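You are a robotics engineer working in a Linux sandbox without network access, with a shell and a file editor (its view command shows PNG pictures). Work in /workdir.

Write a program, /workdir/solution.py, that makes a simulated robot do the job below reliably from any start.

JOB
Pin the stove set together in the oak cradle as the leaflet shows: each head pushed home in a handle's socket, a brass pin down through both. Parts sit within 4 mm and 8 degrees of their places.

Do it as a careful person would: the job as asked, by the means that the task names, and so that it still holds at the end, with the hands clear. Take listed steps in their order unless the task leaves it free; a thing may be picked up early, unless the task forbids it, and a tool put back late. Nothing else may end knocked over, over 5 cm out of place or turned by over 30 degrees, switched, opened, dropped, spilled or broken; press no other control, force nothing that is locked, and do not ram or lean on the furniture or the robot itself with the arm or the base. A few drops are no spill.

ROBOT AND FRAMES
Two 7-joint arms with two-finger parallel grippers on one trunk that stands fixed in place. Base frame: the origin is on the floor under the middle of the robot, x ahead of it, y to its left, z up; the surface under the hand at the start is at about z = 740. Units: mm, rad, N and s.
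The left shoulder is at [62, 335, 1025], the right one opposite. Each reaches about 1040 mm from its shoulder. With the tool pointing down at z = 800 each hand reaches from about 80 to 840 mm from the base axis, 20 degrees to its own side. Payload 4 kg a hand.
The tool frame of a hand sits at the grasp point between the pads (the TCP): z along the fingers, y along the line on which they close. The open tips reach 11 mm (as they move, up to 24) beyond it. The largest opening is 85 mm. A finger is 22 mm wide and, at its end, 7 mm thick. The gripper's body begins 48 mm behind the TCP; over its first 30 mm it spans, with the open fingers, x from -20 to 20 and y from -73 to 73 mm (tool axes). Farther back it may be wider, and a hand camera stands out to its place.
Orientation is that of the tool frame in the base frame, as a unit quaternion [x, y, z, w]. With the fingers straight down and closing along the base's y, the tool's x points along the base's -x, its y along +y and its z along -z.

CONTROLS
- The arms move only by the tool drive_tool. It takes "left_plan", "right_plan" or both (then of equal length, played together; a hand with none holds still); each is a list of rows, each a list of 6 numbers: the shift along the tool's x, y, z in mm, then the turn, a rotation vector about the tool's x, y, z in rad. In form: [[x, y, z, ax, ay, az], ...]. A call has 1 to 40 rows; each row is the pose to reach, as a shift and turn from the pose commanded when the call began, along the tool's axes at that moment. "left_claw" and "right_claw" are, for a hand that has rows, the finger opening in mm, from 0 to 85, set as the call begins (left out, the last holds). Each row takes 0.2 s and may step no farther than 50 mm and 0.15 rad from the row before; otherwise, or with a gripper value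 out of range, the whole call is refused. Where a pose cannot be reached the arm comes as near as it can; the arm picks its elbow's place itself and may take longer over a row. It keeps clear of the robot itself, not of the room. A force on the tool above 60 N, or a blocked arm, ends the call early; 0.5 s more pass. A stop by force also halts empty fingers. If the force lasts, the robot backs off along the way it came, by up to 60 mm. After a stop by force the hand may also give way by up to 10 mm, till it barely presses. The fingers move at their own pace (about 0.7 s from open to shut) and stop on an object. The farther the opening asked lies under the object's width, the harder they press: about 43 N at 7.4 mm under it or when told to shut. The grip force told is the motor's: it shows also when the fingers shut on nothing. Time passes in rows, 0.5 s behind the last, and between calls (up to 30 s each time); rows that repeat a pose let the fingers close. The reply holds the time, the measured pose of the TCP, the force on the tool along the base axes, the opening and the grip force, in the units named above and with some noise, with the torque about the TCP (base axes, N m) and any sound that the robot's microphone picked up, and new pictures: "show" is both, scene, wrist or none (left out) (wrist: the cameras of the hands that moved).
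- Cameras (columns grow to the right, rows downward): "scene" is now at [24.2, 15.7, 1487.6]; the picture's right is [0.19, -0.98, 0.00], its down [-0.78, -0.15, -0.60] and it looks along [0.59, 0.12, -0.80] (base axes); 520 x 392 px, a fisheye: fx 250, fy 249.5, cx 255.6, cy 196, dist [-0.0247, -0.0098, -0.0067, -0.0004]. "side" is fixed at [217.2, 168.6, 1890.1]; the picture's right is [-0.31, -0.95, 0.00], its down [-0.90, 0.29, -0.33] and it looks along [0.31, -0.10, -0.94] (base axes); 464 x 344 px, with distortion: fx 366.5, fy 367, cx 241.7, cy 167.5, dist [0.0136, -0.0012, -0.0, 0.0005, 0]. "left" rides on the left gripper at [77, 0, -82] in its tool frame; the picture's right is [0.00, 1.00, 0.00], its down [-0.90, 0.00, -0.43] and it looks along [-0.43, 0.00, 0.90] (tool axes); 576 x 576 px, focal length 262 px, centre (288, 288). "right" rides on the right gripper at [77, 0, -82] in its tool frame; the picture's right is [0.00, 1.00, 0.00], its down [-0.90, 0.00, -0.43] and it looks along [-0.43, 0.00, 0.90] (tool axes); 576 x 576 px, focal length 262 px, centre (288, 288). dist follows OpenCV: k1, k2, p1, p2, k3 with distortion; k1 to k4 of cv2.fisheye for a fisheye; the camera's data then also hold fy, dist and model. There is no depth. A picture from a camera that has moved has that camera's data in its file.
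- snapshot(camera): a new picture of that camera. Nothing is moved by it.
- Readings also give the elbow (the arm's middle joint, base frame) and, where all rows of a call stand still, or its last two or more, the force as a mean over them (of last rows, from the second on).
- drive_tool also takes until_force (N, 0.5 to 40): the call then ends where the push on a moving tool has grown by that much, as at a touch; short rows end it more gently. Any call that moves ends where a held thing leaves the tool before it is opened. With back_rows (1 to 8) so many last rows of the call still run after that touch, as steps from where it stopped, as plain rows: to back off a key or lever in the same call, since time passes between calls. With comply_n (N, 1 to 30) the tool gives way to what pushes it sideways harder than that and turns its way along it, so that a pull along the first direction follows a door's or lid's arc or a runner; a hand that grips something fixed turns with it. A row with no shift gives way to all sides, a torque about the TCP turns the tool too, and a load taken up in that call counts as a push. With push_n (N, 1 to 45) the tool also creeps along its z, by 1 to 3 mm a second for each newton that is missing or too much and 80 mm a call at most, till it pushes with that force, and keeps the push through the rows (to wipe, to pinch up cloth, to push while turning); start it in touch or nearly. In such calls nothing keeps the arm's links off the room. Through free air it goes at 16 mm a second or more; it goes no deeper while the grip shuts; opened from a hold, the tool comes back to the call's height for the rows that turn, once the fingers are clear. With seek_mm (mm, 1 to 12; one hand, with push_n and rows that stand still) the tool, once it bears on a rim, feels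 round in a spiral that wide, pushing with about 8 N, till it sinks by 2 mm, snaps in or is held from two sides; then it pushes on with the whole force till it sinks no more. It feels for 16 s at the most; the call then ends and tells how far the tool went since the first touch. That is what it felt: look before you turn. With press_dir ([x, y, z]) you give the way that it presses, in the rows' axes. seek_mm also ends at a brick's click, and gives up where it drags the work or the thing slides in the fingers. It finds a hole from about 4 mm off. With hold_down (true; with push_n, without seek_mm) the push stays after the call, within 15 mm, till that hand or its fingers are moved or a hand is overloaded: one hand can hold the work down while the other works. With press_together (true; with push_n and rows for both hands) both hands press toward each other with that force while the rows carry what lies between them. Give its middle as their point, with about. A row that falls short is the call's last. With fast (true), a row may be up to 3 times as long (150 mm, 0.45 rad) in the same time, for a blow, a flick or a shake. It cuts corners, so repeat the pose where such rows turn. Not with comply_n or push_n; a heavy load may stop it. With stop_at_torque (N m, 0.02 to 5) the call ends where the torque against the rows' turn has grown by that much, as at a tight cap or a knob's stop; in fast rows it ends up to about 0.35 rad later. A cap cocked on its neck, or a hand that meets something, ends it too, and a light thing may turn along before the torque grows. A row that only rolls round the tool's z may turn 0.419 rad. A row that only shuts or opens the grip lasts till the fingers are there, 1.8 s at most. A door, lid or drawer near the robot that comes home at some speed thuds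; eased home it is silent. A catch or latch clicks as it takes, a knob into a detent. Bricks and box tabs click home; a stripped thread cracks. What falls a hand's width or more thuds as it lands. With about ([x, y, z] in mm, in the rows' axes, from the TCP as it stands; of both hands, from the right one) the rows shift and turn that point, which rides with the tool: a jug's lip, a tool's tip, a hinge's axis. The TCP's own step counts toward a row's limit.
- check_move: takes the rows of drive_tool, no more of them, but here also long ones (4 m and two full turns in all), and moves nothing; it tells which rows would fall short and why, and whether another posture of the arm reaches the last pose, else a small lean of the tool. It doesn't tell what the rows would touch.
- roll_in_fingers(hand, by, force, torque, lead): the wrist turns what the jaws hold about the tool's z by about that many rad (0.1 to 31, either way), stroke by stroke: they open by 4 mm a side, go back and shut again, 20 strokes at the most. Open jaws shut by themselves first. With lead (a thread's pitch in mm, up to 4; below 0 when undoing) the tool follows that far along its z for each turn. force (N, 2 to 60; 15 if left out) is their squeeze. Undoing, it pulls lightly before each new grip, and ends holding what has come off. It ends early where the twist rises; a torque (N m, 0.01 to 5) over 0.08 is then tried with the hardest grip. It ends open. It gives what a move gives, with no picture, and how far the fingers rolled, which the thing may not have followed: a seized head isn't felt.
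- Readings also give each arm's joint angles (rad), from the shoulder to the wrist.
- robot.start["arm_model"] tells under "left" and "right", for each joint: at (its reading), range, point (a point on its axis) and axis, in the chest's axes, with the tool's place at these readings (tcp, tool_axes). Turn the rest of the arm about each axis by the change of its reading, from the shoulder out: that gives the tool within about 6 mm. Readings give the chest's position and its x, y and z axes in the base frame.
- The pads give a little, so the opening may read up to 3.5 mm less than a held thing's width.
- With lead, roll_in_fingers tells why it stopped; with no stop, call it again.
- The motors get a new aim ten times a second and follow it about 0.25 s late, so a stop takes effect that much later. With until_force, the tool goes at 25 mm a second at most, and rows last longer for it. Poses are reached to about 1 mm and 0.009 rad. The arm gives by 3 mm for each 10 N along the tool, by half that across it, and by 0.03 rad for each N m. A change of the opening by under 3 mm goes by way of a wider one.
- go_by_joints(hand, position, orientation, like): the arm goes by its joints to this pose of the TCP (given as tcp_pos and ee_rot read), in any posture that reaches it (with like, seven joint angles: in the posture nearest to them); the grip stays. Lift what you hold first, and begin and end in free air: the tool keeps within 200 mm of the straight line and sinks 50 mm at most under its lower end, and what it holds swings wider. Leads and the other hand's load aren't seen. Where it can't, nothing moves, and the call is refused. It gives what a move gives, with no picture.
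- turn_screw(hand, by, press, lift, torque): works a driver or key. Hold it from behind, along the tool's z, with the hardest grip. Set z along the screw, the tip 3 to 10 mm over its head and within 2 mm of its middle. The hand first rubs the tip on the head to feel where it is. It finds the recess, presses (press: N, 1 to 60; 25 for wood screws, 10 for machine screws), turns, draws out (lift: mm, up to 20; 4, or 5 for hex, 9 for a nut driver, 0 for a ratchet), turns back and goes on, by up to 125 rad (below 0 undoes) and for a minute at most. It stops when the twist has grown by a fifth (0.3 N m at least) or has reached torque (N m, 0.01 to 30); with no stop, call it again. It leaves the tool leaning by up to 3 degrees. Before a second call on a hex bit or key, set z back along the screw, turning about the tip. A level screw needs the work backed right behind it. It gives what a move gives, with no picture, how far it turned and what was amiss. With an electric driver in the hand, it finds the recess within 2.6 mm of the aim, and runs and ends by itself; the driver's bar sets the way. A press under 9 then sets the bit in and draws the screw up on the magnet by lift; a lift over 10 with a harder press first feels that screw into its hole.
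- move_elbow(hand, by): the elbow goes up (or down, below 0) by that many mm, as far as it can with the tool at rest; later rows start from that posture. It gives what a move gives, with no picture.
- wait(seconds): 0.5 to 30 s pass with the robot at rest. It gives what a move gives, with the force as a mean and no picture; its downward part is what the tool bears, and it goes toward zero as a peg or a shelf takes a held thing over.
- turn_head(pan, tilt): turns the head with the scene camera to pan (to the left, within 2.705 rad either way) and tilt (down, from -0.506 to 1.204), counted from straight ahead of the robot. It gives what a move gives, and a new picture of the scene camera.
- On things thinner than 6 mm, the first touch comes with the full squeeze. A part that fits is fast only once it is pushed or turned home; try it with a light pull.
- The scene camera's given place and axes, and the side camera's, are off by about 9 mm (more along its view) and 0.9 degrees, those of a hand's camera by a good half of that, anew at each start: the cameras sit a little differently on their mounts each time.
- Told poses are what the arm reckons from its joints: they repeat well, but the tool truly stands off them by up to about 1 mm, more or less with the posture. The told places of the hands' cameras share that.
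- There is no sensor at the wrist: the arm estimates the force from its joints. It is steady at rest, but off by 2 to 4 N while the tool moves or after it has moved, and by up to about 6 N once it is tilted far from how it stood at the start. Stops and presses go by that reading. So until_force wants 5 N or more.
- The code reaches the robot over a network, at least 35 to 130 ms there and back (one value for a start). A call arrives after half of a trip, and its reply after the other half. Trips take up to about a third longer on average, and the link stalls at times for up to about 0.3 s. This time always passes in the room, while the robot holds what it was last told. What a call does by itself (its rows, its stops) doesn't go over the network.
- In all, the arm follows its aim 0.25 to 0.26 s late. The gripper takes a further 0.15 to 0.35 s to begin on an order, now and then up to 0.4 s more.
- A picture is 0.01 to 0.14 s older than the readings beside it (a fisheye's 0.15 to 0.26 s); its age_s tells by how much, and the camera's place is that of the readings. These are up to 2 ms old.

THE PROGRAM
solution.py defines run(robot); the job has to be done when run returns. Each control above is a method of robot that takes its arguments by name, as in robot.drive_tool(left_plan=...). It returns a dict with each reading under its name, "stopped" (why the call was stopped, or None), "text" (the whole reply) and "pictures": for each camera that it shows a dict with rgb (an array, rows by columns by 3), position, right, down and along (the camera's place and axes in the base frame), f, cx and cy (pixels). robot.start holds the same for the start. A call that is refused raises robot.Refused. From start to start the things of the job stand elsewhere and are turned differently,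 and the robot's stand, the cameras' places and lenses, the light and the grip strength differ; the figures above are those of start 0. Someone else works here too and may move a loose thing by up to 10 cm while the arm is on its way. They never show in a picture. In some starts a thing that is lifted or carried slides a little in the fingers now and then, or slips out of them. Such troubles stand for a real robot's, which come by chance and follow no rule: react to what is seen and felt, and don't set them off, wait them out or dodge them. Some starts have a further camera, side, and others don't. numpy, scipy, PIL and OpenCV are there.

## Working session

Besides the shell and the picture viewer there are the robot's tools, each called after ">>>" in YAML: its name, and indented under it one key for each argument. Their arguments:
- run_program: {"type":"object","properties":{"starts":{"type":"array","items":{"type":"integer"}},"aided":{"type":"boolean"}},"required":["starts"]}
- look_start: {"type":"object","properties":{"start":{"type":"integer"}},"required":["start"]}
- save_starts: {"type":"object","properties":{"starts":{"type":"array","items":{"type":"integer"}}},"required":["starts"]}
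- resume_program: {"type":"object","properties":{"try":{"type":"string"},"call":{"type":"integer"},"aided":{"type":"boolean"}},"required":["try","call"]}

Start 0 reads:
time_s: 0.0
left_tcp_pos: [455.7, 62.8, 1108.4]
left_ee_rot: [-0.001, 1.0, -0.001, 0.001]
left_ft_force: [0.0, 0.0, 0.0]
left_moment: [0.0, 0.0, 0.0]
left_grip_width: 85.1
left_grasp_force: 0.0
left_joint angles: [0.4, 0.419, -0.326, 1.148, 0.131, 1.592, 2.445]
left_elbow: [218.0, 268.9, 1410.0]
right_tcp_pos: [511.7, -362.5, 1012.1]
right_ee_rot: [0.0, 1.0, -0.001, 0.001]
right_ft_force: [0.0, 0.0, 0.0]
right_moment: [0.0, 0.0, 0.0]
right_grip_width: 85.1
right_grasp_force: 0.0
right_joint angles: [0.517, 0.464, 0.908, 1.529, -0.372, 1.328, -2.714]
right_elbow: [231.9, -241.3, 1399.0]
chest position: [-0.0, 0.1, 1024.9]
chest axes: [[1.0, 0.0, 0.0], [0.0, 1.0, 0.0], [0.0, 0.0, 1.0]]
head pan, tilt: [0.194, 0.927]
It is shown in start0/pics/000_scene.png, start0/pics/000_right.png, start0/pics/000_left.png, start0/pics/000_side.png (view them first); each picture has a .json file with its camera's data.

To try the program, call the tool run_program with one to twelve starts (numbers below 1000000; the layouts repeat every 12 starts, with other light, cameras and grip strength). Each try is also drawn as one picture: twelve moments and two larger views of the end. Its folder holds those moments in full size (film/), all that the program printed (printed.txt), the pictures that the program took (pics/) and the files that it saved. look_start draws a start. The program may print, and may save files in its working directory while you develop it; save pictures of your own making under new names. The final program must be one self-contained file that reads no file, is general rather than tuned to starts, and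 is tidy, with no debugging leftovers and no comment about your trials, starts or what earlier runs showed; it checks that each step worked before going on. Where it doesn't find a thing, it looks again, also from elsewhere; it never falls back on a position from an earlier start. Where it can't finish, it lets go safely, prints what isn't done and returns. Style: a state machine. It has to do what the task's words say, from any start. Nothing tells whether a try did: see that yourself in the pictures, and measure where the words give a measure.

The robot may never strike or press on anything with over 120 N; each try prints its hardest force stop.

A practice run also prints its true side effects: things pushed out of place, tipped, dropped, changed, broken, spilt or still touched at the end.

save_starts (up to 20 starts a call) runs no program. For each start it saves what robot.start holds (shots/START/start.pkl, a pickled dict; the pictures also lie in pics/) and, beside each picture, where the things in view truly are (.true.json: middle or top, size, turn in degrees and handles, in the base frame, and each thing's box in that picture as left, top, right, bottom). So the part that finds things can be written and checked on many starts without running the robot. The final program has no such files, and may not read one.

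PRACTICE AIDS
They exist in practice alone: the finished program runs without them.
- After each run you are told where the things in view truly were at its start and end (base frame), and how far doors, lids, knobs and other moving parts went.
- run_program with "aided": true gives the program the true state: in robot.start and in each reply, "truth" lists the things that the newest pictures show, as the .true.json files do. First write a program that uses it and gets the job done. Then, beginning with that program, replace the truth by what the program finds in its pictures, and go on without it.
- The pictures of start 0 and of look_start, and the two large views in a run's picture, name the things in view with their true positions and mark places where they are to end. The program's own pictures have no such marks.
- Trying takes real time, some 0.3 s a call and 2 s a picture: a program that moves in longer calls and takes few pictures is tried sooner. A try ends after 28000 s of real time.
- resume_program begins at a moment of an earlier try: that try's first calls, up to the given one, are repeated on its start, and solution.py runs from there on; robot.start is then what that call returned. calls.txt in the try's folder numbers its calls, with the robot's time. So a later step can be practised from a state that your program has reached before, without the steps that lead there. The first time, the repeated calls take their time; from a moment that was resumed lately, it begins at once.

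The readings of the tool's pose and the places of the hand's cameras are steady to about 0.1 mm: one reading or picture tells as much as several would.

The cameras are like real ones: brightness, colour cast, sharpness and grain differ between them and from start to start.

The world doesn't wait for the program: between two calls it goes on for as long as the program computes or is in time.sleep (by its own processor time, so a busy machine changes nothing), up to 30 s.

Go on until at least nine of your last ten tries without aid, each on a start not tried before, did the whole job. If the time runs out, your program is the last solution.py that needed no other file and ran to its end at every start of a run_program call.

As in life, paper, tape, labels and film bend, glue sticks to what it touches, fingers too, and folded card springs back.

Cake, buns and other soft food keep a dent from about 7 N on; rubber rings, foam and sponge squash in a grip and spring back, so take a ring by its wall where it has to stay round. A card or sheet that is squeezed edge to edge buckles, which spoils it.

```bash
cd /workdir; ls -laR . | head -50; for f in start0/pics/*.json; do echo $f; cat $f; echo; done; nproc; free -g; python3 -c "import cv2, scipy, numpy; print(cv2.__version__, scipy.__version__, numpy.__version__)"; python3 --version
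```

```text
.:
total 16
drwxr-xr-x  4 agent agent 4096 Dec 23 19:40 .
drwxr-xr-x 22 root  root  4096 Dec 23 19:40 ..
drwxr-xr-x  2 agent agent 4096 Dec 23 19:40 pics
drwxr-xr-x  3 agent agent 4096 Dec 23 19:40 start0

./pics:
total 8
drwxr-xr-x 2 agent agent 4096 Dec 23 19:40 .
drwxr-xr-x 4 agent agent 4096 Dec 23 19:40 ..

./start0:
total 12
drwxr-xr-x 3 agent agent 4096 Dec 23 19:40 .
drwxr-xr-x 4 agent agent 4096 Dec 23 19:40 ..
drwxr-xr-x 2 agent agent 4096 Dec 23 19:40 pics

./start0/pics:
total 1352
drwxr-xr-x 2 agent agent   4096 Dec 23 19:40 .
drwxr-xr-x 3 agent agent   4096 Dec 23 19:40 ..
-rw-r--r-- 1 agent agent    192 Jan  1  1970 000_left.json
-rw-r--r-- 1 agent agent 455812 Jan  1  1970 000_left.png
-rw-r--r-- 1 agent agent    195 Jan  1  1970 000_right.json
-rw-r--r-- 1 agent agent 352090 Jan  1  1970 000_right.png
-rw-r--r-- 1 agent agent    273 Jan  1  1970 000_scene.json
-rw-r--r-- 1 agent agent 272105 Jan  1  1970 000_scene.png
-rw-r--r-- 1 agent agent    272 Jan  1  1970 000_side.json
-rw-r--r-- 1 agent agent 273621 Jan  1  1970 000_side.png
start0/pics/000_left.json
{"position": [378.4, 62.4, 1190.2], "right": [-0.0006, 1.0, 0.0001], "down": [0.9022, 0.0004, 0.4313], "along": [0.4313, 0.0003, -0.9022], "f": 262.2, "cx": 288.0, "cy": 288.0, "age_s": 0.034}
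start0/pics/000_right.json
{"position": [434.8, -362.7, 1093.0], "right": [0.0015, 1.0, 0.0003], "down": [0.9023, -0.0015, 0.4312], "along": [0.4312, -0.0005, -0.9023], "f": 262.2, "cx": 288.0, "cy": 288.0, "age_s": 0.024}
start0/pics/000_scene.json
{"position": [24.2, 15.7, 1487.6], "right": [0.1923, -0.9813, 0.0], "down": [-0.7846, -0.1538, -0.6007], "along": [0.5895, 0.1155, -0.7995], "f": 250.0, "cx": 255.6, "cy": 196.0, "fy": 249.5, "dist": [-0.0247, -0.0098, -0.0067, -0.0004], "model": "fisheye", "age_s": 0.187}
start0/pics/000_side.json
{"position": [217.2, 168.6, 1890.1], "right": [-0.3082, -0.9513, 0.0], "down": [-0.8977, 0.2908, -0.3311], "along": [0.3149, -0.102, -0.9436], "f": 366.5, "cx": 241.7, "cy": 167.5, "fy": 367.0, "dist": [0.0136, -0.0012, -0.0, 0.0005, 0], "model": "radial", "age_s": 0.095}
2
               total        used        free      shared  buff/cache   available
Mem:               3           0           3           0           0           3
Swap:              0           0           0
4.12.0 1.16.1 2.3.5
Python 3.13.15
```

View /workdir/start0/pics/000_scene.png

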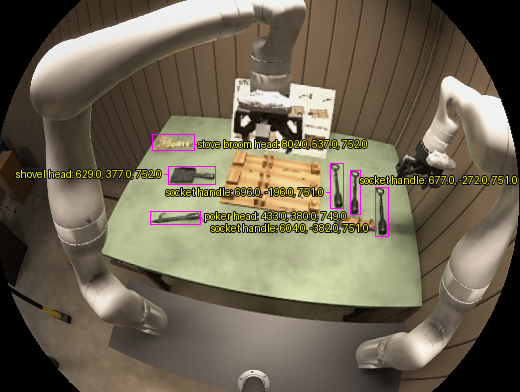

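View /workdir/start0/pics/000_right.png

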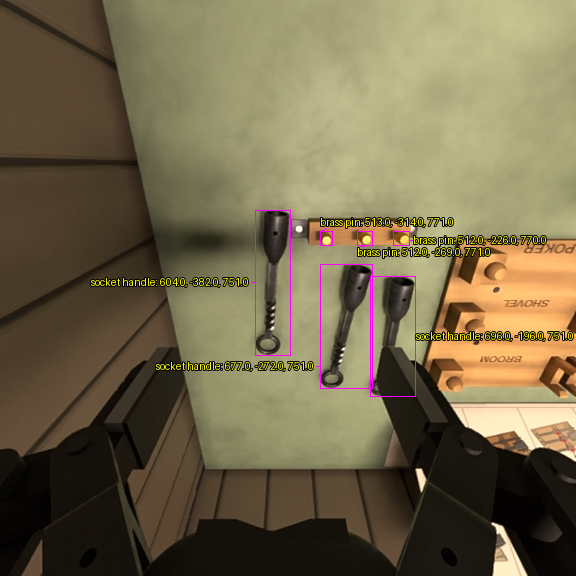

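View /workdir/start0/pics/000_left.png

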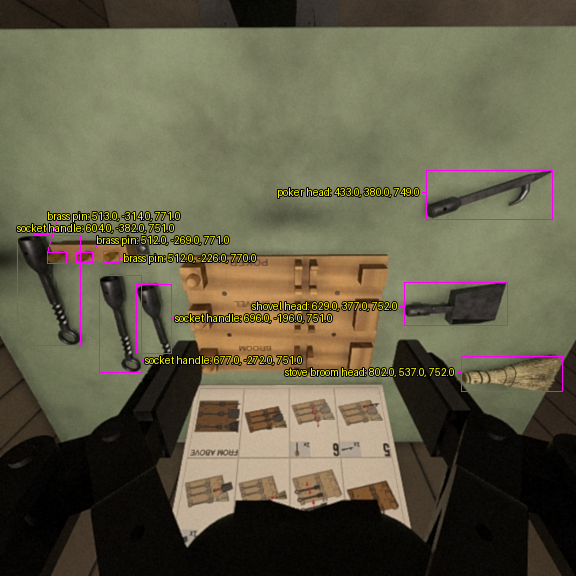

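View /workdir/start0/pics/000_side.png

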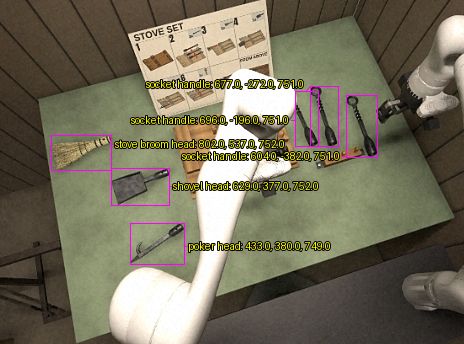

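>>> save_starts:
  starts: [0,1,2,3,4,5,6,7,8,9,10,11]

```text
shots/0: start.pkl, pics/000_scene.true.json, pics/000_right.true.json, pics/000_left.true.json, pics/000_side.true.json
shots/1: start.pkl, pics/000_scene.true.json, pics/000_right.true.json, pics/000_left.true.json, pics/000_side.true.json
shots/2: start.pkl, pics/000_scene.true.json, pics/000_right.true.json, pics/000_left.true.json, pics/000_side.true.json
shots/3: start.pkl, pics/000_scene.true.json, pics/000_right.true.json, pics/000_left.true.json, pics/000_side.true.json
shots/4: start.pkl, pics/000_scene.true.json, pics/000_right.true.json, pics/000_left.true.json, pics/000_side.true.json
shots/5: start.pkl, pics/000_scene.true.json, pics/000_right.true.json, pics/000_left.true.json, pics/000_side.true.json
shots/6: start.pkl, pics/000_scene.true.json, pics/000_right.true.json, pics/000_left.true.json, pics/000_side.true.json
shots/7: start.pkl, pics/000_scene.true.json, pics/000_right.true.json, pics/000_left.true.json, pics/000_side.true.json
shots/8: start.pkl, pics/000_scene.true.json, pics/000_right.true.json, pics/000_left.true.json, pics/000_side.true.json
shots/9: start.pkl, pics/000_scene.true.json, pics/000_right.true.json, pics/000_left.true.json, pics/000_side.true.json
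shots/10: start.pkl, pics/000_scene.true.json, pics/000_right.true.json, pics/000_left.true.json, pics/000_side.true.json
shots/11: start.pkl, pics/000_scene.true.json, pics/000_right.true.json, pics/000_left.true.json, pics/000_side.true.json
```

```bash
cd /workdir; ls -R shots/0 shots/1; for f in shots/0/pics/*.true.json; do echo $f; cat $f; echo; done; python3 -c "
import pickle
s=pickle.load(open('shots/0/start.pkl','rb'))
for k,v in s.items():
    if k=='pictures':
        for c,p in v.items(): print(c,{a:(b if a!='rgb' else b.shape) for a,b in p.items()})
    else: print(k,repr(v))
"
```

```text
shots/0:
pics
start.pkl

shots/0/pics:
000_left.json
000_left.png
000_left.true.json
000_right.json
000_right.png
000_right.true.json
000_scene.json
000_scene.png
000_scene.true.json
000_side.json
000_side.png
000_side.true.json

shots/1:
pics
start.pkl

shots/1/pics:
000_left.json
000_left.png
000_left.true.json
000_right.json
000_right.png
000_right.true.json
000_scene.json
000_scene.png
000_scene.true.json
000_side.json
000_side.png
000_side.true.json
shots/0/pics/000_left.true.json
{"time_s": 0.0, "things": [{"name": "socket handle", "centre": [696.0, -196.0, 751.0], "size": [231.0, 39.0, 31.0], "yaw": 2.0, "tilt": 3, "foot_top_z": [729.0, 774.0], "box": [136, 284, 171, 353]}, {"name": "poker head", "centre": [433.0, 380.0, 749.0], "size": [190.0, 49.0, 24.0], "yaw": -72.0, "tilt": 3, "foot_top_z": [732.0, 766.0], "box": [426, 170, 552, 219]}, {"name": "brass pin", "centre": [512.0, -226.0, 770.0], "size": [13.0, 13.0, 53.0], "yaw": -90.0, "tilt": 0, "foot_top_z": [744.0, 797.0], "box": [103, 251, 119, 262]}, {"name": "socket handle", "centre": [677.0, -272.0, 751.0], "size": [231.0, 39.0, 31.0], "yaw": -6.0, "tilt": 3, "foot_top_z": [729.0, 774.0], "box": [99, 275,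 141, 372]}, {"name": "shovel head", "centre": [629.0, 377.0, 752.0], "size": [185.0, 84.0, 24.0], "yaw": -86.0, "tilt": 0, "foot_top_z": [740.0, 764.0], "box": [404, 282, 507, 325]}, {"name": "brass pin", "centre": [512.0, -269.0, 771.0], "size": [13.0, 13.0, 53.0], "yaw": -90.0, "tilt": 1, "foot_top_z": [744.0, 797.0], "box": [76, 252, 92, 262]}, {"name": "socket handle", "centre": [604.0, -382.0, 751.0], "size": [231.0, 39.0, 31.0], "yaw": -5.0, "tilt": 3, "foot_top_z": [729.0, 774.0], "box": [17, 235, 80, 345]}, {"name": "stove broom head", "centre": [802.0, 537.0, 752.0], "size": [188.0, 102.0, 24.0], "yaw": -87.0, "tilt": 0, "foot_top_z": [740.0, 764.0], "box": [461, 356, 562, 391]}, {"name": "brass pin", "centre": [513.0, -314.0, 771.0], "size": [13.0, 13.0, 53.0], "yaw": -90.0, "tilt": 1, "foot_top_z": [744.0, 797.0], "box": [47, 252, 66, 263]}]}
shots/0/pics/000_right.true.json
{"time_s": 0.0, "things": [{"name": "socket handle", "centre": [696.0, -196.0, 751.0], "size": [231.0, 39.0, 31.0], "yaw": 2.0, "tilt": 3, "foot_top_z": [729.0, 774.0], "box": [370, 276, 415, 396]}, {"name": "poker head", "centre": [433.0, 380.0, 749.0], "size": [190.0, 49.0, 24.0], "yaw": -72.0, "tilt": 3, "foot_top_z": [732.0, 766.0]}, {"name": "brass pin", "centre": [512.0, -226.0, 770.0], "size": [13.0, 13.0, 53.0], "yaw": -90.0, "tilt": 0, "foot_top_z": [744.0, 797.0], "box": [393, 231, 409, 245]}, {"name": "socket handle", "centre": [677.0, -272.0, 751.0], "size": [231.0, 39.0, 31.0], "yaw": -6.0, "tilt": 3, "foot_top_z": [729.0, 774.0], "box": [320, 264, 372, 388]}, {"name": "shovel head", "centre": [629.0, 377.0, 752.0], "size": [185.0, 84.0, 24.0], "yaw": -86.0, "tilt": 0, "foot_top_z": [740.0, 764.0]}, {"name": "brass pin", "centre": [512.0, -269.0, 771.0], "size": [13.0, 13.0,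 53.0], "yaw": -90.0, "tilt": 1, "foot_top_z": [744.0, 797.0], "box": [357, 231, 372, 245]}, {"name": "socket handle", "centre": [604.0, -382.0, 751.0], "size": [231.0, 39.0, 31.0], "yaw": -5.0, "tilt": 3, "foot_top_z": [729.0, 774.0], "box": [255, 210, 290, 355]}, {"name": "stove broom head", "centre": [802.0, 537.0, 752.0], "size": [188.0, 102.0, 24.0], "yaw": -87.0, "tilt": 0, "foot_top_z": [740.0, 764.0]}, {"name": "brass pin", "centre": [513.0, -314.0, 771.0], "size": [13.0, 13.0, 53.0], "yaw": -90.0, "tilt": 1, "foot_top_z": [744.0, 797.0], "box": [320, 231, 332, 245]}]}
shots/0/pics/000_scene.true.json
{"time_s": 0.0, "things": [{"name": "socket handle", "centre": [696.0, -196.0, 751.0], "size": [231.0, 39.0, 31.0], "yaw": 2.0, "tilt": 3, "foot_top_z": [729.0, 774.0], "box": [330, 163, 343, 208]}, {"name": "poker head", "centre": [433.0, 380.0, 749.0], "size": [190.0, 49.0, 24.0], "yaw": -72.0, "tilt": 3, "foot_top_z": [732.0, 766.0], "box": [150, 211, 200, 224]}, {"name": "brass pin", "centre": [512.0, -226.0, 770.0], "size": [13.0, 13.0, 53.0], "yaw": -90.0, "tilt": 0, "foot_top_z": [744.0, 797.0]}, {"name": "socket handle", "centre": [677.0, -272.0, 751.0], "size": [231.0, 39.0, 31.0], "yaw": -6.0, "tilt": 3, "foot_top_z": [729.0, 774.0], "box": [350, 170, 360, 214]}, {"name": "shovel head", "centre": [629.0, 377.0, 752.0], "size": [185.0, 84.0, 24.0], "yaw": -86.0, "tilt": 0, "foot_top_z": [740.0, 764.0], "box": [168, 166, 215, 184]}, {"name": "brass pin", "centre": [512.0, -269.0, 771.0], "size": [13.0, 13.0, 53.0], "yaw": -90.0, "tilt": 1, "foot_top_z": [744.0, 797.0]}, {"name": "socket handle", "centre": [604.0, -382.0, 751.0], "size": [231.0, 39.0, 31.0], "yaw": -5.0, "tilt": 3, "foot_top_z": [729.0, 774.0], "box": [375, 187, 388, 236]}, {"name": "stove broom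 head", "centre": [802.0, 537.0, 752.0], "size": [188.0, 102.0, 24.0], "yaw": -87.0, "tilt": 0, "foot_top_z": [740.0, 764.0], "box": [152, 134, 194, 150]}, {"name": "brass pin", "centre": [513.0, -314.0, 771.0], "size": [13.0, 13.0, 53.0], "yaw": -90.0, "tilt": 1, "foot_top_z": [744.0, 797.0]}]}
shots/0/pics/000_side.true.json
{"time_s": 0.0, "things": [{"name": "socket handle", "centre": [696.0, -196.0, 751.0], "size": [231.0, 39.0, 31.0], "yaw": 2.0, "tilt": 3, "foot_top_z": [729.0, 774.0], "box": [295, 91, 318, 146]}, {"name": "poker head", "centre": [433.0, 380.0, 749.0], "size": [190.0, 49.0, 24.0], "yaw": -72.0, "tilt": 3, "foot_top_z": [732.0, 766.0], "box": [130, 223, 184, 264]}, {"name": "brass pin", "centre": [512.0, -226.0, 770.0], "size": [13.0, 13.0, 53.0], "yaw": -90.0, "tilt": 0, "foot_top_z": [744.0, 797.0]}, {"name": "socket handle", "centre": [677.0, -272.0, 751.0], "size": [231.0, 39.0, 31.0], "yaw": -6.0, "tilt": 3, "foot_top_z": [729.0, 774.0], "box": [310, 86, 338, 146]}, {"name": "shovel head", "centre": [629.0, 377.0, 752.0], "size": [185.0, 84.0, 24.0], "yaw": -86.0, "tilt": 0, "foot_top_z": [740.0, 764.0], "box": [111, 168, 169, 205]}, {"name": "brass pin", "centre": [512.0, -269.0, 771.0], "size": [13.0, 13.0, 53.0], "yaw": -90.0, "tilt": 1, "foot_top_z": [744.0, 797.0]}, {"name": "socket handle", "centre": [604.0, -382.0, 751.0], "size": [231.0, 39.0, 31.0], "yaw": -5.0, "tilt": 3, "foot_top_z": [729.0, 774.0], "box": [346, 95, 377, 157]}, {"name": "stove broom head", "centre": [802.0, 537.0, 752.0], "size": [188.0, 102.0, 24.0], "yaw": -87.0, "tilt": 0, "foot_top_z": [740.0, 764.0], "box": [51, 135, 111, 170]}, {"name": "brass pin", "centre": [513.0, -314.0, 771.0], "size": [13.0, 13.0, 53.0], "yaw": -90.0, "tilt": 1, "foot_top_z": [744.0, 797.0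]}]}
stopped None
text 'time_s: 0.0\nleft_tcp_pos: [455.7, 62.8, 1108.4]\nleft_ee_rot: [-0.001, 1.0, -0.001, 0.001]\nleft_ft_force: [0.0, 0.0, 0.0]\nleft_moment: [0.0, 0.0, 0.0]\nleft_grip_width: 85.1\nleft_grasp_force: 0.0\nleft_joint angles: [0.4, 0.419, -0.326, 1.148, 0.131, 1.592, 2.445]\nleft_elbow: [218.0, 268.9, 1410.0]\nright_tcp_pos: [511.7, -362.5, 1012.1]\nright_ee_rot: [0.0, 1.0, -0.001, 0.001]\nright_ft_force: [0.0, 0.0, 0.0]\nright_moment: [0.0, 0.0, 0.0]\nright_grip_width: 85.1\nright_grasp_force: 0.0\nright_joint angles: [0.517, 0.464, 0.908, 1.529, -0.372, 1.328, -2.714]\nright_elbow: [231.9, -241.3, 1399.0]\nchest position: [-0.0, 0.1, 1024.9]\nchest axes: [[1.0, 0.0, 0.0], [0.0, 1.0, 0.0], [0.0, 0.0, 1.0]]\nhead pan, tilt: [0.194, 0.927]'
time_s 0.0
left_tcp_pos [455.7, 62.8, 1108.4]
left_ee_rot [-0.001, 1.0, -0.001, 0.001]
left_ft_force [0.0, 0.0, 0.0]
left_moment [0.0, 0.0, 0.0]
left_grip_width 85.1
left_grasp_force 0.0
left_joint angles [0.4, 0.419, -0.326, 1.148, 0.131, 1.592, 2.445]
left_elbow [218.0, 268.9, 1410.0]
right_tcp_pos [511.7, -362.5, 1012.1]
right_ee_rot [0.0, 1.0, -0.001, 0.001]
right_ft_force [0.0, 0.0, 0.0]
right_moment [0.0, 0.0, 0.0]
right_grip_width 85.1
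right_grasp_force 0.0
right_joint angles [0.517, 0.464, 0.908, 1.529, -0.372, 1.328, -2.714]
right_elbow [231.9, -241.3, 1399.0]
chest position [-0.0, 0.1, 1024.9]
chest axes [[1.0, 0.0, 0.0], [0.0, 1.0, 0.0], [0.0, 0.0, 1.0]]
head pan, tilt [0.194, 0.927]
scene {'position': array([  24.2,   15.7, 1487.6]), 'right': array([ 0.1923, -0.9813,  0.    ]), 'down': array([-0.7846, -0.1538, -0.6007]), 'along': array([ 0.5895,  0.1155, -0.7995]), 'f': 250.0, 'cx': 255.6, 'cy': 196.0, 'fy': 249.5, 'dist': array([-0.0247, -0.0098, -0.0067, -0.0004]), 'model': 'fisheye', 'age_s': 0.187, 'rgb': (392, 520, 3)}
right {'position': array([ 434.8, -362.7, 1093. ]), 'right': array([1.5e-03, 1.0e+00, 3.0e-04]), 'down': array([ 0.9023, -0.0015,  0.4312]), 'along': array([ 4.312e-01, -5.000e-04, -9.023e-01]), 'f': 262.2, 'cx': 288.0, 'cy': 288.0, 'age_s': 0.024, 'rgb': (576, 576, 3)}
left {'position': array([ 378.4,   62.4, 1190.2]), 'right': array([-6.e-04,  1.e+00,  1.e-04]), 'down': array([9.022e-01, 4.000e-04, 4.313e-01]), 'along': array([ 4.313e-01,  3.000e-04, -9.022e-01]), 'f': 262.2, 'cx': 288.0, 'cy': 288.0, 'age_s': 0.034, 'rgb': (576, 576, 3)}
side {'position': array([ 217.2,  168.6, 1890.1]), 'right': array([-0.3082, -0.9513,  0.    ]), 'down': array([-0.8977,  0.2908, -0.3311]), 'along': array([ 0.3149, -0.102 , -0.9436]), 'f': 366.5, 'cx': 241.7, 'cy': 167.5, 'fy': 367.0, 'dist': array([ 0.0136, -0.0012, -0.    ,  0.0005,  0.    ]), 'model': 'radial', 'age_s': 0.095, 'rgb': (344, 464, 3)}
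arm_model {'left': {'at': [0.39881, 0.41923, -0.3255, 1.14843, 0.13073, 1.59191, 2.44538], 'range': [[-3.05433, 3.05433], [-2.19911, 2.19911], [-3.05433, 3.05433], [0.03491, 2.53073], [-3.05433, 3.05433], [-2.04204, 2.04204], [-3.05433, 3.05433]], 'point': [[60.0, 330.0, -128.4], [62.1, 335.0, 0.0], [143.5, 307.6, 192.2], [218.4, 269.5, 385.1], [374.3, 131.2, 390.7], [455.6, 63.2, 393.1], [455.7, 62.9, 225.6]], 'axis': [[0.0, 0.0, -1.0], [0.3884, 0.9215, 0.0], [0.3752, -0.1581, 0.9134], [0.6372, 0.7596, -0.1302], [0.7678, -0.6402, 0.0226], [0.6404, 0.768, 0.0001], [0.0012, -0.0009, -1.0]], 'slides': [False, False, False, False, False, False, False], 'tcp': [455.8, 62.8, 83.6], 'tool_axes': [[-1.0, -0.0012, -0.0012], [-0.0012, 1.0, -0.0009], [0.0012, -0.0009, -1.0]]}, 'right': {'at': [0.51749, 0.46461, 0.90809, 1.52943, -0.37176, 1.32872, -2.71399], 'range': [[-3.05433, 3.05433], [-2.19911, 2.19911], [-3.05433, 3.05433], [0.03491, 2.53073], [-3.05433, 3.05433], [-2.04204, 2.04204], [-3.05433, 3.05433]], 'point': [[60.0, -330.0, -128.4], [62.7, -334.7, 0.0], [147.7, -293.6, 188.1], [231.6, -241.3, 373.9], [417.7, -319.8, 321.9], [511.3, -362.4, 296.7], [511.6, -362.4, 129.2]], 'axis': [[0.0, 0.0, 1.0], [-0.4946, 0.8691, 0.0], [-0.3894, -0.2216, -0.894], [0.3082, 0.8833, -0.3532], [-0.8833, 0.4035, 0.2385], [0.4154, 0.9096, -0.0004], [-0.001, 0.0009, 1.0]], 'slides': [False, False, False, False, False, False, False], 'tcp': [511.7, -362.5, -12.8], 'tool_axes': [[-1.0, 0.0008, -0.001], [0.0008, 1.0, -0.0009], [0.001, -0.0009, -1.0]]}}
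```

```bash
cd /workdir; mkdir -p v; cat > mont.py <<'E'
import sys, cv2, numpy as np
def mont(files, out, cols=3, scale=1.0):
    ims=[cv2.imread(f) if isinstance(f,str) else f for f in files]
    ims=[i if i is not None else np.zeros((10,10,3),np.uint8) for i in ims]
    h=max(i.shape[0] for i in ims); w=max(i.shape[1] for i in ims)
    rows=(len(ims)+cols-1)//cols
    M=np.zeros((rows*h,cols*w,3),np.uint8)
    for k,i in enumerate(ims):
        M[k//cols*h:k//cols*h+i.shape[0],k%cols*w:k%cols*w+i.shape[1]]=i
    if scale!=1: M=cv2.resize(M,None,fx=scale,fy=scale,interpolation=cv2.INTER_AREA if scale<1 else cv2.INTER_CUBIC)
    cv2.imwrite(out,M)
if __name__=='__main__':
    mont(sys.argv[4:],sys.argv[1],int(sys.argv[2]),float(sys.argv[3]))
E
python3 mont.py v/scenes.png 4 0.95 $(for i in $(seq 0 11); do echo shots/$i/pics/000_scene.png; done)
python3 - <<'E'
import json,glob,pickle
for i in range(12):
    s=pickle.load(open(f'shots/{i}/start.pkl','rb'))
    print(i,list(s['pictures']),s['left_tcp_pos'],s['right_tcp_pos'],s['head pan, tilt'],s['chest position'],s['left_ee_rot'],s['right_ee_rot'])
    T={}
    for f in glob.glob(f'shots/{i}/pics/*.true.json'):
        for t in json.load(open(f))['things']:
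            T[(t['name'],tuple(t['centre']))]=t
    for k in sorted(T): t=T[k]; print('    ',t['name'],t['centre'],t['size'],t['yaw'],t['tilt'])
E
```

```text
0 ['scene', 'right', 'left', 'side'] [455.7, 62.8, 1108.4] [511.7, -362.5, 1012.1] [0.194, 0.927] [-0.0, 0.1, 1024.9] [-0.001, 1.0, -0.001, 0.001] [0.0, 1.0, -0.001, 0.001]
     brass pin [512.0, -269.0, 771.0] [13.0, 13.0, 53.0] -90.0 1
     brass pin [512.0, -226.0, 770.0] [13.0, 13.0, 53.0] -90.0 0
     brass pin [513.0, -314.0, 771.0] [13.0, 13.0, 53.0] -90.0 1
     poker head [433.0, 380.0, 749.0] [190.0, 49.0, 24.0] -72.0 3
     shovel head [629.0, 377.0, 752.0] [185.0, 84.0, 24.0] -86.0 0
     socket handle [604.0, -382.0, 751.0] [231.0, 39.0, 31.0] -5.0 3
     socket handle [677.0, -272.0, 751.0] [231.0, 39.0, 31.0] -6.0 3
     socket handle [696.0, -196.0, 751.0] [231.0, 39.0, 31.0] 2.0 3
     stove broom head [802.0, 537.0, 752.0] [188.0, 102.0, 24.0] -87.0 0
1 ['scene', 'right', 'left', 'side'] [441.6, 127.3, 1082.4] [447.4, -308.4, 1031.6] [0.232, 0.714] [0.1, -0.0, 1024.7] [0.0, 1.0, 0.0, 0.0] [0.0, 1.0, 0.0, 0.0]
     brass pin [512.0, -269.0, 771.0] [13.0, 13.0, 53.0] -90.0 1
     brass pin [512.0, -226.0, 770.0] [13.0, 13.0, 53.0] -90.0 0
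     brass pin [513.0, -314.0, 771.0] [13.0, 13.0, 53.0] -90.0 1
     poker head [522.0, 345.0, 749.0] [190.0, 49.0, 24.0] -86.0 3
     shovel head [626.0, 387.0, 752.0] [185.0, 84.0, 24.0] -93.0 0
     socket handle [663.0, -262.0, 751.0] [231.0, 39.0, 31.0] 0.0 3
     socket handle [674.0, -198.0, 751.0] [231.0, 39.0, 31.0] -3.0 3
     socket handle [777.0, -344.0, 751.0] [231.0, 39.0, 31.0] -10.0 3
     stove broom head [881.0, 406.0, 752.0] [188.0, 102.0, 24.0] 137.0 0
2 ['scene', 'right', 'left', 'side'] [435.6, 147.3, 1051.4] [465.3, -280.7, 1013.2] [-0.038, 0.962] [0.0, 0.2, 1024.7] [0.002, 1.0, 0.0, 0.0] [0.0, 1.0, 0.0, 0.0]
     brass pin [512.0, -219.0, 771.0] [13.0, 13.0, 53.0] -90.0 1
     brass pin [512.0, -176.0, 770.0] [13.0, 13.0, 53.0] -90.0 0
     brass pin [513.0, -264.0, 771.0] [13.0, 13.0, 53.0] -90.0 1
     poker head [471.0, 400.0, 749.0] [190.0, 49.0, 24.0] -106.0 3
     shovel head [644.0, 421.0, 752.0] [185.0, 84.0, 24.0] -69.0 0
     socket handle [648.0, -346.0, 751.0] [231.0, 39.0, 31.0] -1.0 3
     socket handle [656.0, -124.0, 751.0] [231.0, 39.0, 31.0] 5.0 3
     socket handle [742.0, -235.0, 751.0] [231.0, 39.0, 31.0] 1.0 3
     stove broom head [803.0, 520.0, 752.0] [188.0, 102.0, 24.0] -87.0 0
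3 ['scene', 'right', 'left', 'side'] [453.4, 77.5, 1025.3] [395.3, -233.9, 1101.2] [0.428, 1.201] [-0.2, -0.0, 1025.0] [0.0, 1.0, 0.0, 0.0] [-0.001, 1.0, 0.001, 0.001]
     brass pin [562.0, -270.0, 771.0] [13.0, 13.0, 53.0] -90.0 1
     brass pin [562.0, -226.0, 770.0] [13.0, 13.0, 53.0] -90.0 0
     brass pin [563.0, -314.0, 771.0] [13.0, 13.0, 53.0] -90.0 1
     poker head [673.0, 318.0, 749.0] [190.0, 49.0, 24.0] -120.0 3
     shovel head [446.0, 220.0, 752.0] [185.0, 84.0, 24.0] 55.0 0
     socket handle [698.0, -159.0, 751.0] [231.0, 39.0, 31.0] 2.0 3
     socket handle [717.0, -364.0, 751.0] [231.0, 39.0, 31.0] 5.0 3
     socket handle [752.0, -240.0, 751.0] [231.0, 39.0, 31.0] 5.0 3
     stove broom head [856.0, 516.0, 752.0] [188.0, 102.0, 24.0] -10.0 0
4 ['scene', 'right', 'left', 'side'] [446.8, 108.4, 1042.1] [497.8, -381.3, 1042.4] [0.087, 0.998] [0.1, -0.2, 1024.8] [0.0, 1.0, 0.0, 0.0] [0.0, 1.0, 0.0, 0.001]
     brass pin [512.0, -219.0, 771.0] [13.0, 13.0, 53.0] -90.0 1
     brass pin [512.0, -176.0, 770.0] [13.0, 13.0, 53.0] -90.0 0
     brass pin [513.0, -264.0, 771.0] [13.0, 13.0, 53.0] -90.0 1
     poker head [481.0, 338.0, 749.0] [190.0, 49.0, 24.0] -81.0 3
     shovel head [368.0, 223.0, 752.0] [185.0, 84.0, 24.0] 87.0 0
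     socket handle [586.0, -336.0, 751.0] [231.0, 39.0, 31.0] 4.0 3
     socket handle [604.0, -116.0, 751.0] [231.0, 39.0, 31.0] -8.0 3
     socket handle [674.0, -219.0, 751.0] [231.0, 39.0, 31.0] 2.0 3
     stove broom head [754.0, 537.0, 752.0] [188.0, 102.0, 24.0] -12.0 0
5 ['scene', 'right', 'left', 'side'] [451.0, 88.3, 1082.6] [484.1, -246.2, 1000.2] [-0.005, 0.909] [0.0, 0.1, 1024.7] [0.0, 1.0, 0.0, 0.0] [0.0, 1.0, 0.0, 0.001]
     brass pin [512.0, -269.0, 771.0] [13.0, 13.0, 53.0] -90.0 1
     brass pin [512.0, -226.0, 770.0] [13.0, 13.0, 53.0] -90.0 0
     brass pin [513.0, -314.0, 771.0] [13.0, 13.0, 53.0] -90.0 1
     poker head [506.0, 417.0, 749.0] [190.0, 49.0, 24.0] -81.0 3
     shovel head [389.0, 444.0, 752.0] [185.0, 84.0, 24.0] -94.0 0
     socket handle [678.0, -266.0, 751.0] [231.0, 39.0, 31.0] 4.0 3
     socket handle [700.0, -186.0, 751.0] [231.0, 39.0, 31.0] 6.0 3
     socket handle [784.0, -361.0, 751.0] [231.0, 39.0, 31.0] -17.0 3
     stove broom head [752.0, 362.0, 752.0] [188.0, 102.0, 24.0] 93.0 0
6 ['scene', 'right', 'left', 'side'] [526.1, 136.2, 1028.8] [497.0, -219.6, 1050.9] [0.272, 0.874] [-0.0, -0.0, 1024.9] [0.0, 1.0, 0.0, 0.0] [0.0, 1.0, 0.0, 0.0]
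     brass pin [512.0, -219.0, 771.0] [13.0, 13.0, 53.0] -90.0 1
     brass pin [512.0, -176.0, 770.0] [13.0, 13.0, 53.0] -90.0 0
     brass pin [513.0, -264.0, 771.0] [13.0, 13.0, 53.0] -90.0 1
     poker head [454.0, 379.0, 749.0] [190.0, 49.0, 24.0] -92.0 3
     shovel head [625.0, 476.0, 752.0] [185.0, 84.0, 24.0] -90.0 0
     socket handle [599.0, -319.0, 751.0] [231.0, 39.0, 31.0] -5.0 6
     socket handle [674.0, -206.0, 751.0] [231.0, 39.0, 31.0] -1.0 3
     socket handle [698.0, -115.0, 751.0] [231.0, 39.0, 31.0] -8.0 3
     stove broom head [825.0, 481.0, 752.0] [188.0, 102.0, 24.0] -18.0 0
     stove set leaflet [929.0, 110.0, 873.0] [420.0, 193.0, 265.0] -90.0 0
7 ['scene', 'right', 'left', 'side'] [373.8, 44.5, 1058.7] [495.3, -566.0, 1038.8] [-0.202, 1.012] [-0.1, -0.1, 1024.9] [0.0, 1.0, -0.001, 0.001] [0.0, 1.0, 0.0, 0.001]
     brass pin [562.0, -370.0, 771.0] [13.0, 13.0, 53.0] -90.0 1
     brass pin [562.0, -326.0, 770.0] [13.0, 13.0, 53.0] -90.0 0
     brass pin [563.0, -414.0, 771.0] [13.0, 13.0, 53.0] -90.0 1
     poker head [678.0, 232.0, 749.0] [190.0, 49.0, 24.0] -59.0 3
     shovel head [440.0, 123.0, 752.0] [185.0, 84.0, 24.0] 8.0 0
     socket handle [693.0, -260.0, 751.0] [231.0, 39.0, 31.0] 6.0 3
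     socket handle [704.0, -347.0, 751.0] [231.0, 39.0, 31.0] -10.0 3
     socket handle [752.0, -477.0, 751.0] [231.0, 39.0, 31.0] -16.0 3
     stove broom head [931.0, 372.0, 752.0] [188.0, 102.0, 24.0] 37.0 0
8 ['scene', 'right', 'left', 'side'] [426.9, 171.0, 1060.0] [428.1, -168.9, 1080.2] [0.215, 0.956] [-0.2, 0.0, 1024.9] [0.0, 1.0, 0.0, 0.0] [0.0, 1.0, 0.001, 0.001]
     brass pin [512.0, -219.0, 771.0] [13.0, 13.0, 53.0] -90.0 1
     brass pin [512.0, -176.0, 770.0] [13.0, 13.0, 53.0] -90.0 0
     brass pin [513.0, -264.0, 771.0] [13.0, 13.0, 53.0] -90.0 1
     poker head [410.0, 448.0, 749.0] [190.0, 49.0, 24.0] -114.0 3
     shovel head [631.0, 465.0, 752.0] [185.0, 84.0, 24.0] -92.0 0
     socket handle [698.0, -107.0, 751.0] [231.0, 39.0, 31.0] 1.0 3
     socket handle [743.0, -278.0, 751.0] [231.0, 39.0, 31.0] 10.0 3
     socket handle [772.0, -182.0, 751.0] [231.0, 39.0, 31.0] 4.0 3
     stove broom head [859.0, 493.0, 752.0] [188.0, 102.0, 24.0] 153.0 0
9 ['scene', 'right', 'left', 'side'] [521.9, 151.3, 1023.5] [473.1, -268.1, 1023.1] [0.082, 0.559] [-0.0, -0.0, 1024.7] [0.0, 1.0, 0.0, -0.001] [0.0, 1.0, 0.0, 0.001]
     brass pin [512.0, -269.0, 771.0] [13.0, 13.0, 53.0] -90.0 1
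     brass pin [512.0, -226.0, 770.0] [13.0, 13.0, 53.0] -90.0 0
     brass pin [513.0, -314.0, 771.0] [13.0, 13.0, 53.0] -90.0 1
     poker head [494.0, 437.0, 749.0] [190.0, 49.0, 24.0] -77.0 3
     shovel head [673.0, 272.0, 752.0] [185.0, 84.0, 24.0] -7.0 0
     socket handle [672.0, -175.0, 751.0] [231.0, 39.0, 31.0] -1.0 3
     socket handle [694.0, -365.0, 751.0] [231.0, 39.0, 31.0] 9.0 3
     socket handle [724.0, -258.0, 751.0] [231.0, 39.0, 31.0] -10.0 3
     stove broom head [883.0, 424.0, 752.0] [188.0, 102.0, 24.0] -67.0 0
10 ['scene', 'right', 'left', 'side'] [528.2, 126.0, 1015.6] [508.1, -292.9, 1007.3] [0.34, 1.131] [-0.1, -0.3, 1024.8] [0.001, 1.0, -0.001, 0.0] [0.0, 1.0, 0.0, 0.0]
     brass pin [562.0, -269.0, 771.0] [13.0, 13.0, 53.0] -90.0 1
     brass pin [562.0, -226.0, 770.0] [13.0, 13.0, 53.0] -90.0 0
     brass pin [563.0, -314.0, 771.0] [13.0, 13.0, 53.0] -90.0 1
     poker head [536.0, 326.0, 749.0] [190.0, 49.0, 24.0] -68.0 3
     shovel head [709.0, 450.0, 752.0] [185.0, 84.0, 24.0] -99.0 0
     socket handle [624.0, -162.0, 751.0] [231.0, 39.0, 31.0] 4.0 3
     socket handle [714.0, -390.0, 751.0] [231.0, 39.0, 31.0] -3.0 3
     socket handle [732.0, -281.0, 751.0] [231.0, 39.0, 31.0] -1.0 3
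     stove broom head [920.0, 502.0, 752.0] [188.0, 102.0, 24.0] 35.0 0
11 ['scene', 'right', 'left', 'side'] [453.8, 73.8, 1091.0] [451.9, -302.2, 1028.0] [0.25, 0.525] [0.0, -0.0, 1024.9] [0.001, 1.0, 0.0, 0.0] [0.0, 1.0, 0.0, 0.001]
     brass pin [512.0, -319.0, 771.0] [13.0, 13.0, 53.0] -90.0 1
     brass pin [512.0, -276.0, 770.0] [13.0, 13.0, 53.0] -90.0 0
     brass pin [513.0, -364.0, 771.0] [13.0, 13.0, 53.0] -90.0 1
     poker head [516.0, 356.0, 749.0] [190.0, 49.0, 24.0] -91.0 3
     shovel head [657.0, 378.0, 752.0] [185.0, 84.0, 24.0] -90.0 0
     socket handle [661.0, -205.0, 751.0] [231.0, 39.0, 31.0] -2.0 3
     socket handle [748.0, -307.0, 751.0] [231.0, 39.0, 31.0] -3.0 3
     socket handle [761.0, -428.0, 751.0] [231.0, 39.0, 31.0] 13.0 3
     stove broom head [793.0, 387.0, 752.0] [188.0, 102.0, 24.0] 105.0 0
```

View /workdir/v/scenes.png

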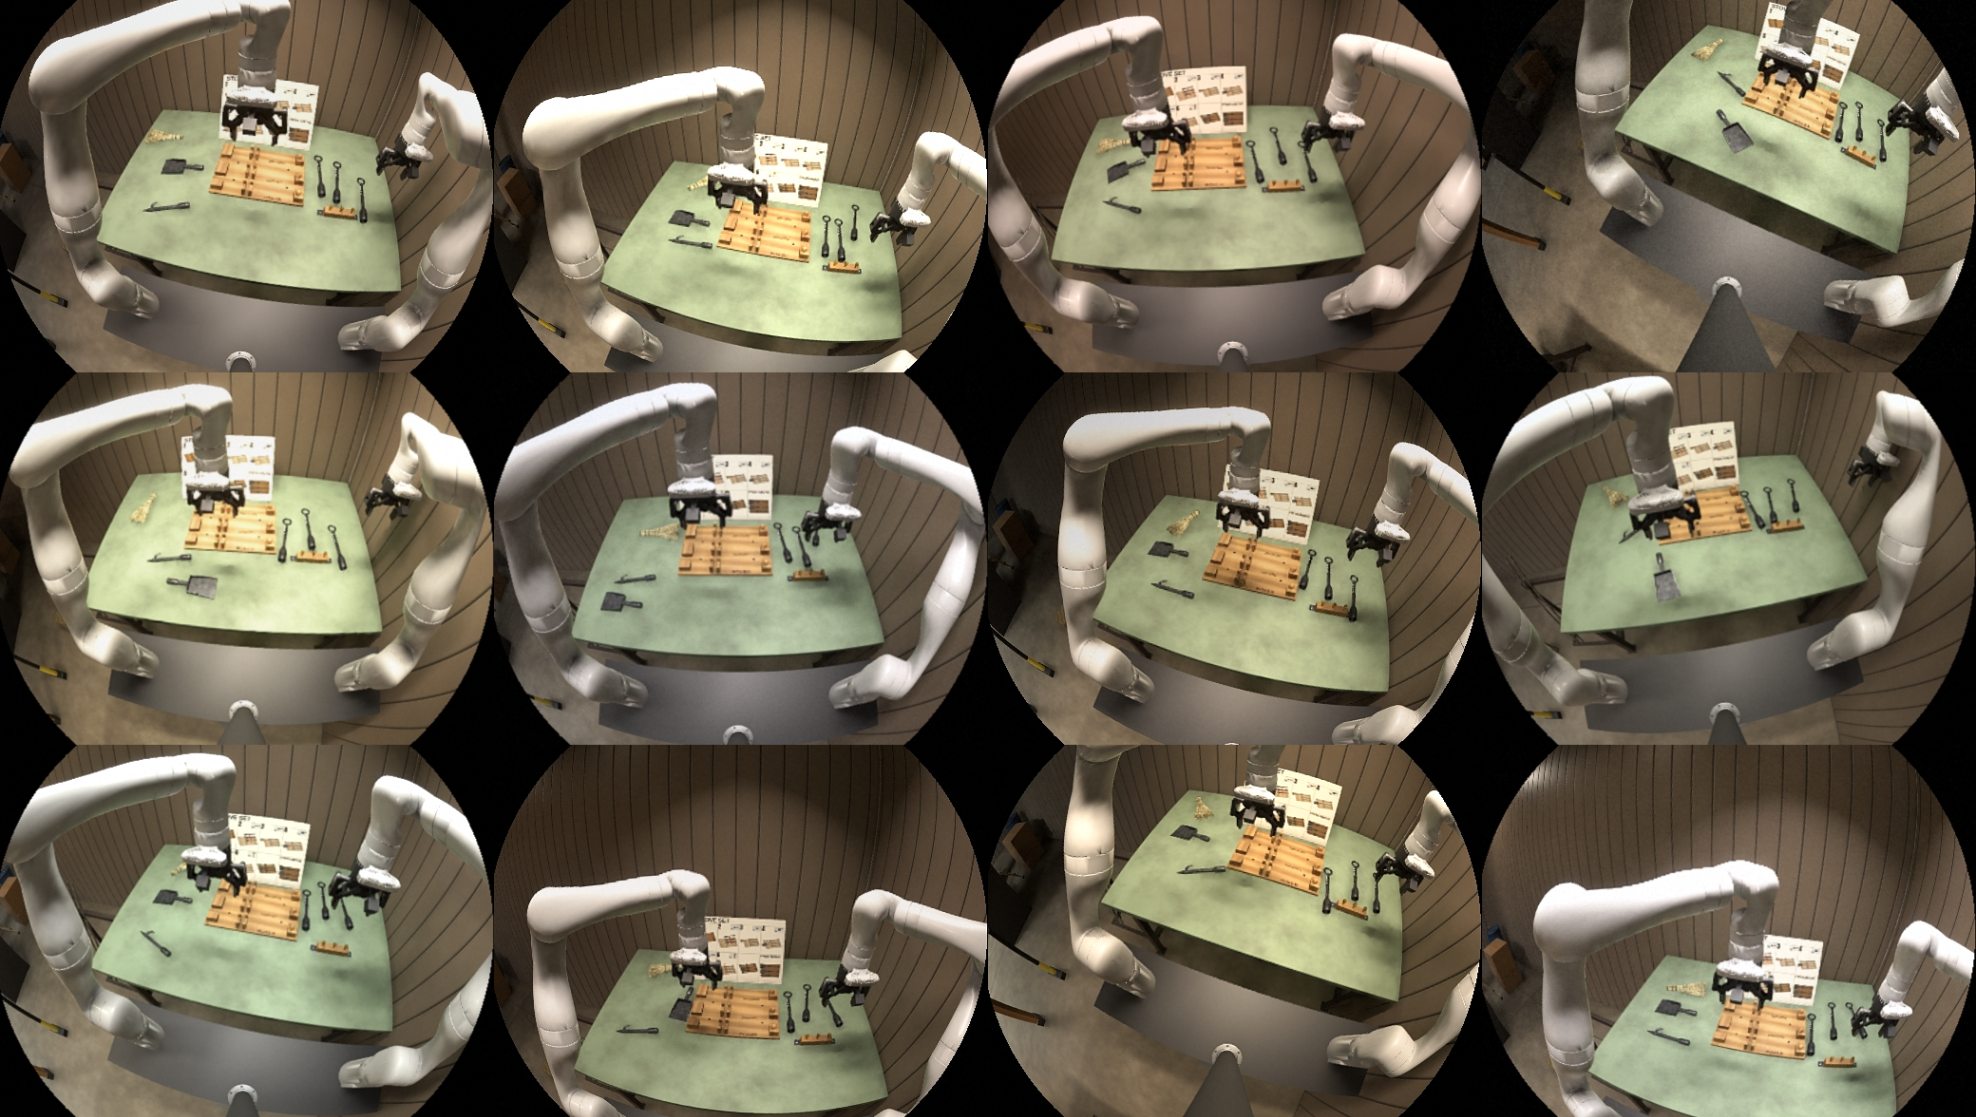

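```bash
cd /workdir; cat > lib0.py <<'E'
import numpy as np, pickle
from scipy.spatial.transform import Rotation as Rot
DOWN=np.array([[-1.,0,0],[0,1,0],[0,0,-1]])
def Rz(a): return Rot.from_euler('z',a,degrees=True).as_matrix()
def Ry(a): return Rot.from_euler('y',a,degrees=True).as_matrix()
def Rx(a): return Rot.from_euler('x',a,degrees=True).as_matrix()
class Bot:
    def __init__(s,robot):
        s.r=robot; s.last=robot.start; s.n=0; s.shots=[]
    def pose(s,h):
        return np.array(s.last[h+'_tcp_pos'],float), Rot.from_quat(s.last[h+'_ee_rot']).as_matrix()
    def go(s,h,p,R=None,claw=None,step=40,astep=0.13,hold=1,**kw):
        p0,R0=s.pose(h)
        if R is None: R=R0
        d=R0.T@(np.array(p,float)-p0); rv=Rot.from_matrix(R0.T@R).as_rotvec()
        n=int(max(1,np.ceil(np.linalg.norm(d)/step),np.ceil(np.linalg.norm(rv)/astep)))
        n=min(n,40-hold)
        rows=[list(map(float,np.r_[d,rv]*(k+1)/n)) for k in range(n)]
        rows+= [rows[-1]]*hold
        a={h+'_plan':rows}
        if claw is not None: a[h+'_claw']=claw
        s.last=s.r.drive_tool(**a,**kw)
        p1,R1=s.pose(h)
        print(h,'go',np.round(p,1),'->',p1,'rot err %.3f'%np.linalg.norm(Rot.from_matrix(R1.T@R).as_rotvec()),'F',s.last[h+'_ft_force'],'w',s.last[h+'_grip_width'],s.last['stopped'],'t',s.last['time_s'])
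        return s.last
    def cam_go(s,h,c,R,**kw):
        return s.go(h,np.array(c,float)-R@np.array([77,0,-82.]),R,**kw)
    def snap(s,cam,tag=''):
        r=s.r.snapshot(camera=cam)
        s.shots.append((tag,cam,r))
        return r
    def save(s):
        pickle.dump(s.shots,open('shots.pkl','wb'))
E
cat lib0.py > solution.py; cat >> solution.py <<'E'
def run(robot):
    b=Bot(robot)
    # leaflet
    R=Ry(-30)@DOWN
    b.cam_go('left',[690,60,1050],R); r=b.snap('left','leaf'); print(r['text']); print(r.keys())
    for y in (190,100,10,-70):
        b.cam_go('left',[770,y,1040],R); b.snap('left','leaf')
    for y in (-70,10,100,190):
        b.cam_go('left',[735,y,950],R); b.snap('left','leaf')
    b.cam_go('left',[600,50,1050],Ry(20)@DOWN); b.snap('left','cradle')
    b.cam_go('left',[650,50,1000],Ry(25)@DOWN); b.snap('left','cradle')
    for x in (600,700):
        for y in (150,50,-50):
            b.cam_go('left',[x,y,920],Ry(10)@DOWN); b.snap('left','cradle')
    b.cam_go('left',[600,380,1000],DOWN); b.snap('left','heads')
    for c in ([400,380,900],[600,380,900],[770,520,900]):
        b.cam_go('left',c,DOWN); b.snap('left','heads')
    for c in ([600,-280,1000],[570,-380,890],[630,-240,890],[470,-270,920]):
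        b.cam_go('right',c,DOWN); b.snap('right','handles')
    b.save()
E
```

```text
(no output)
```

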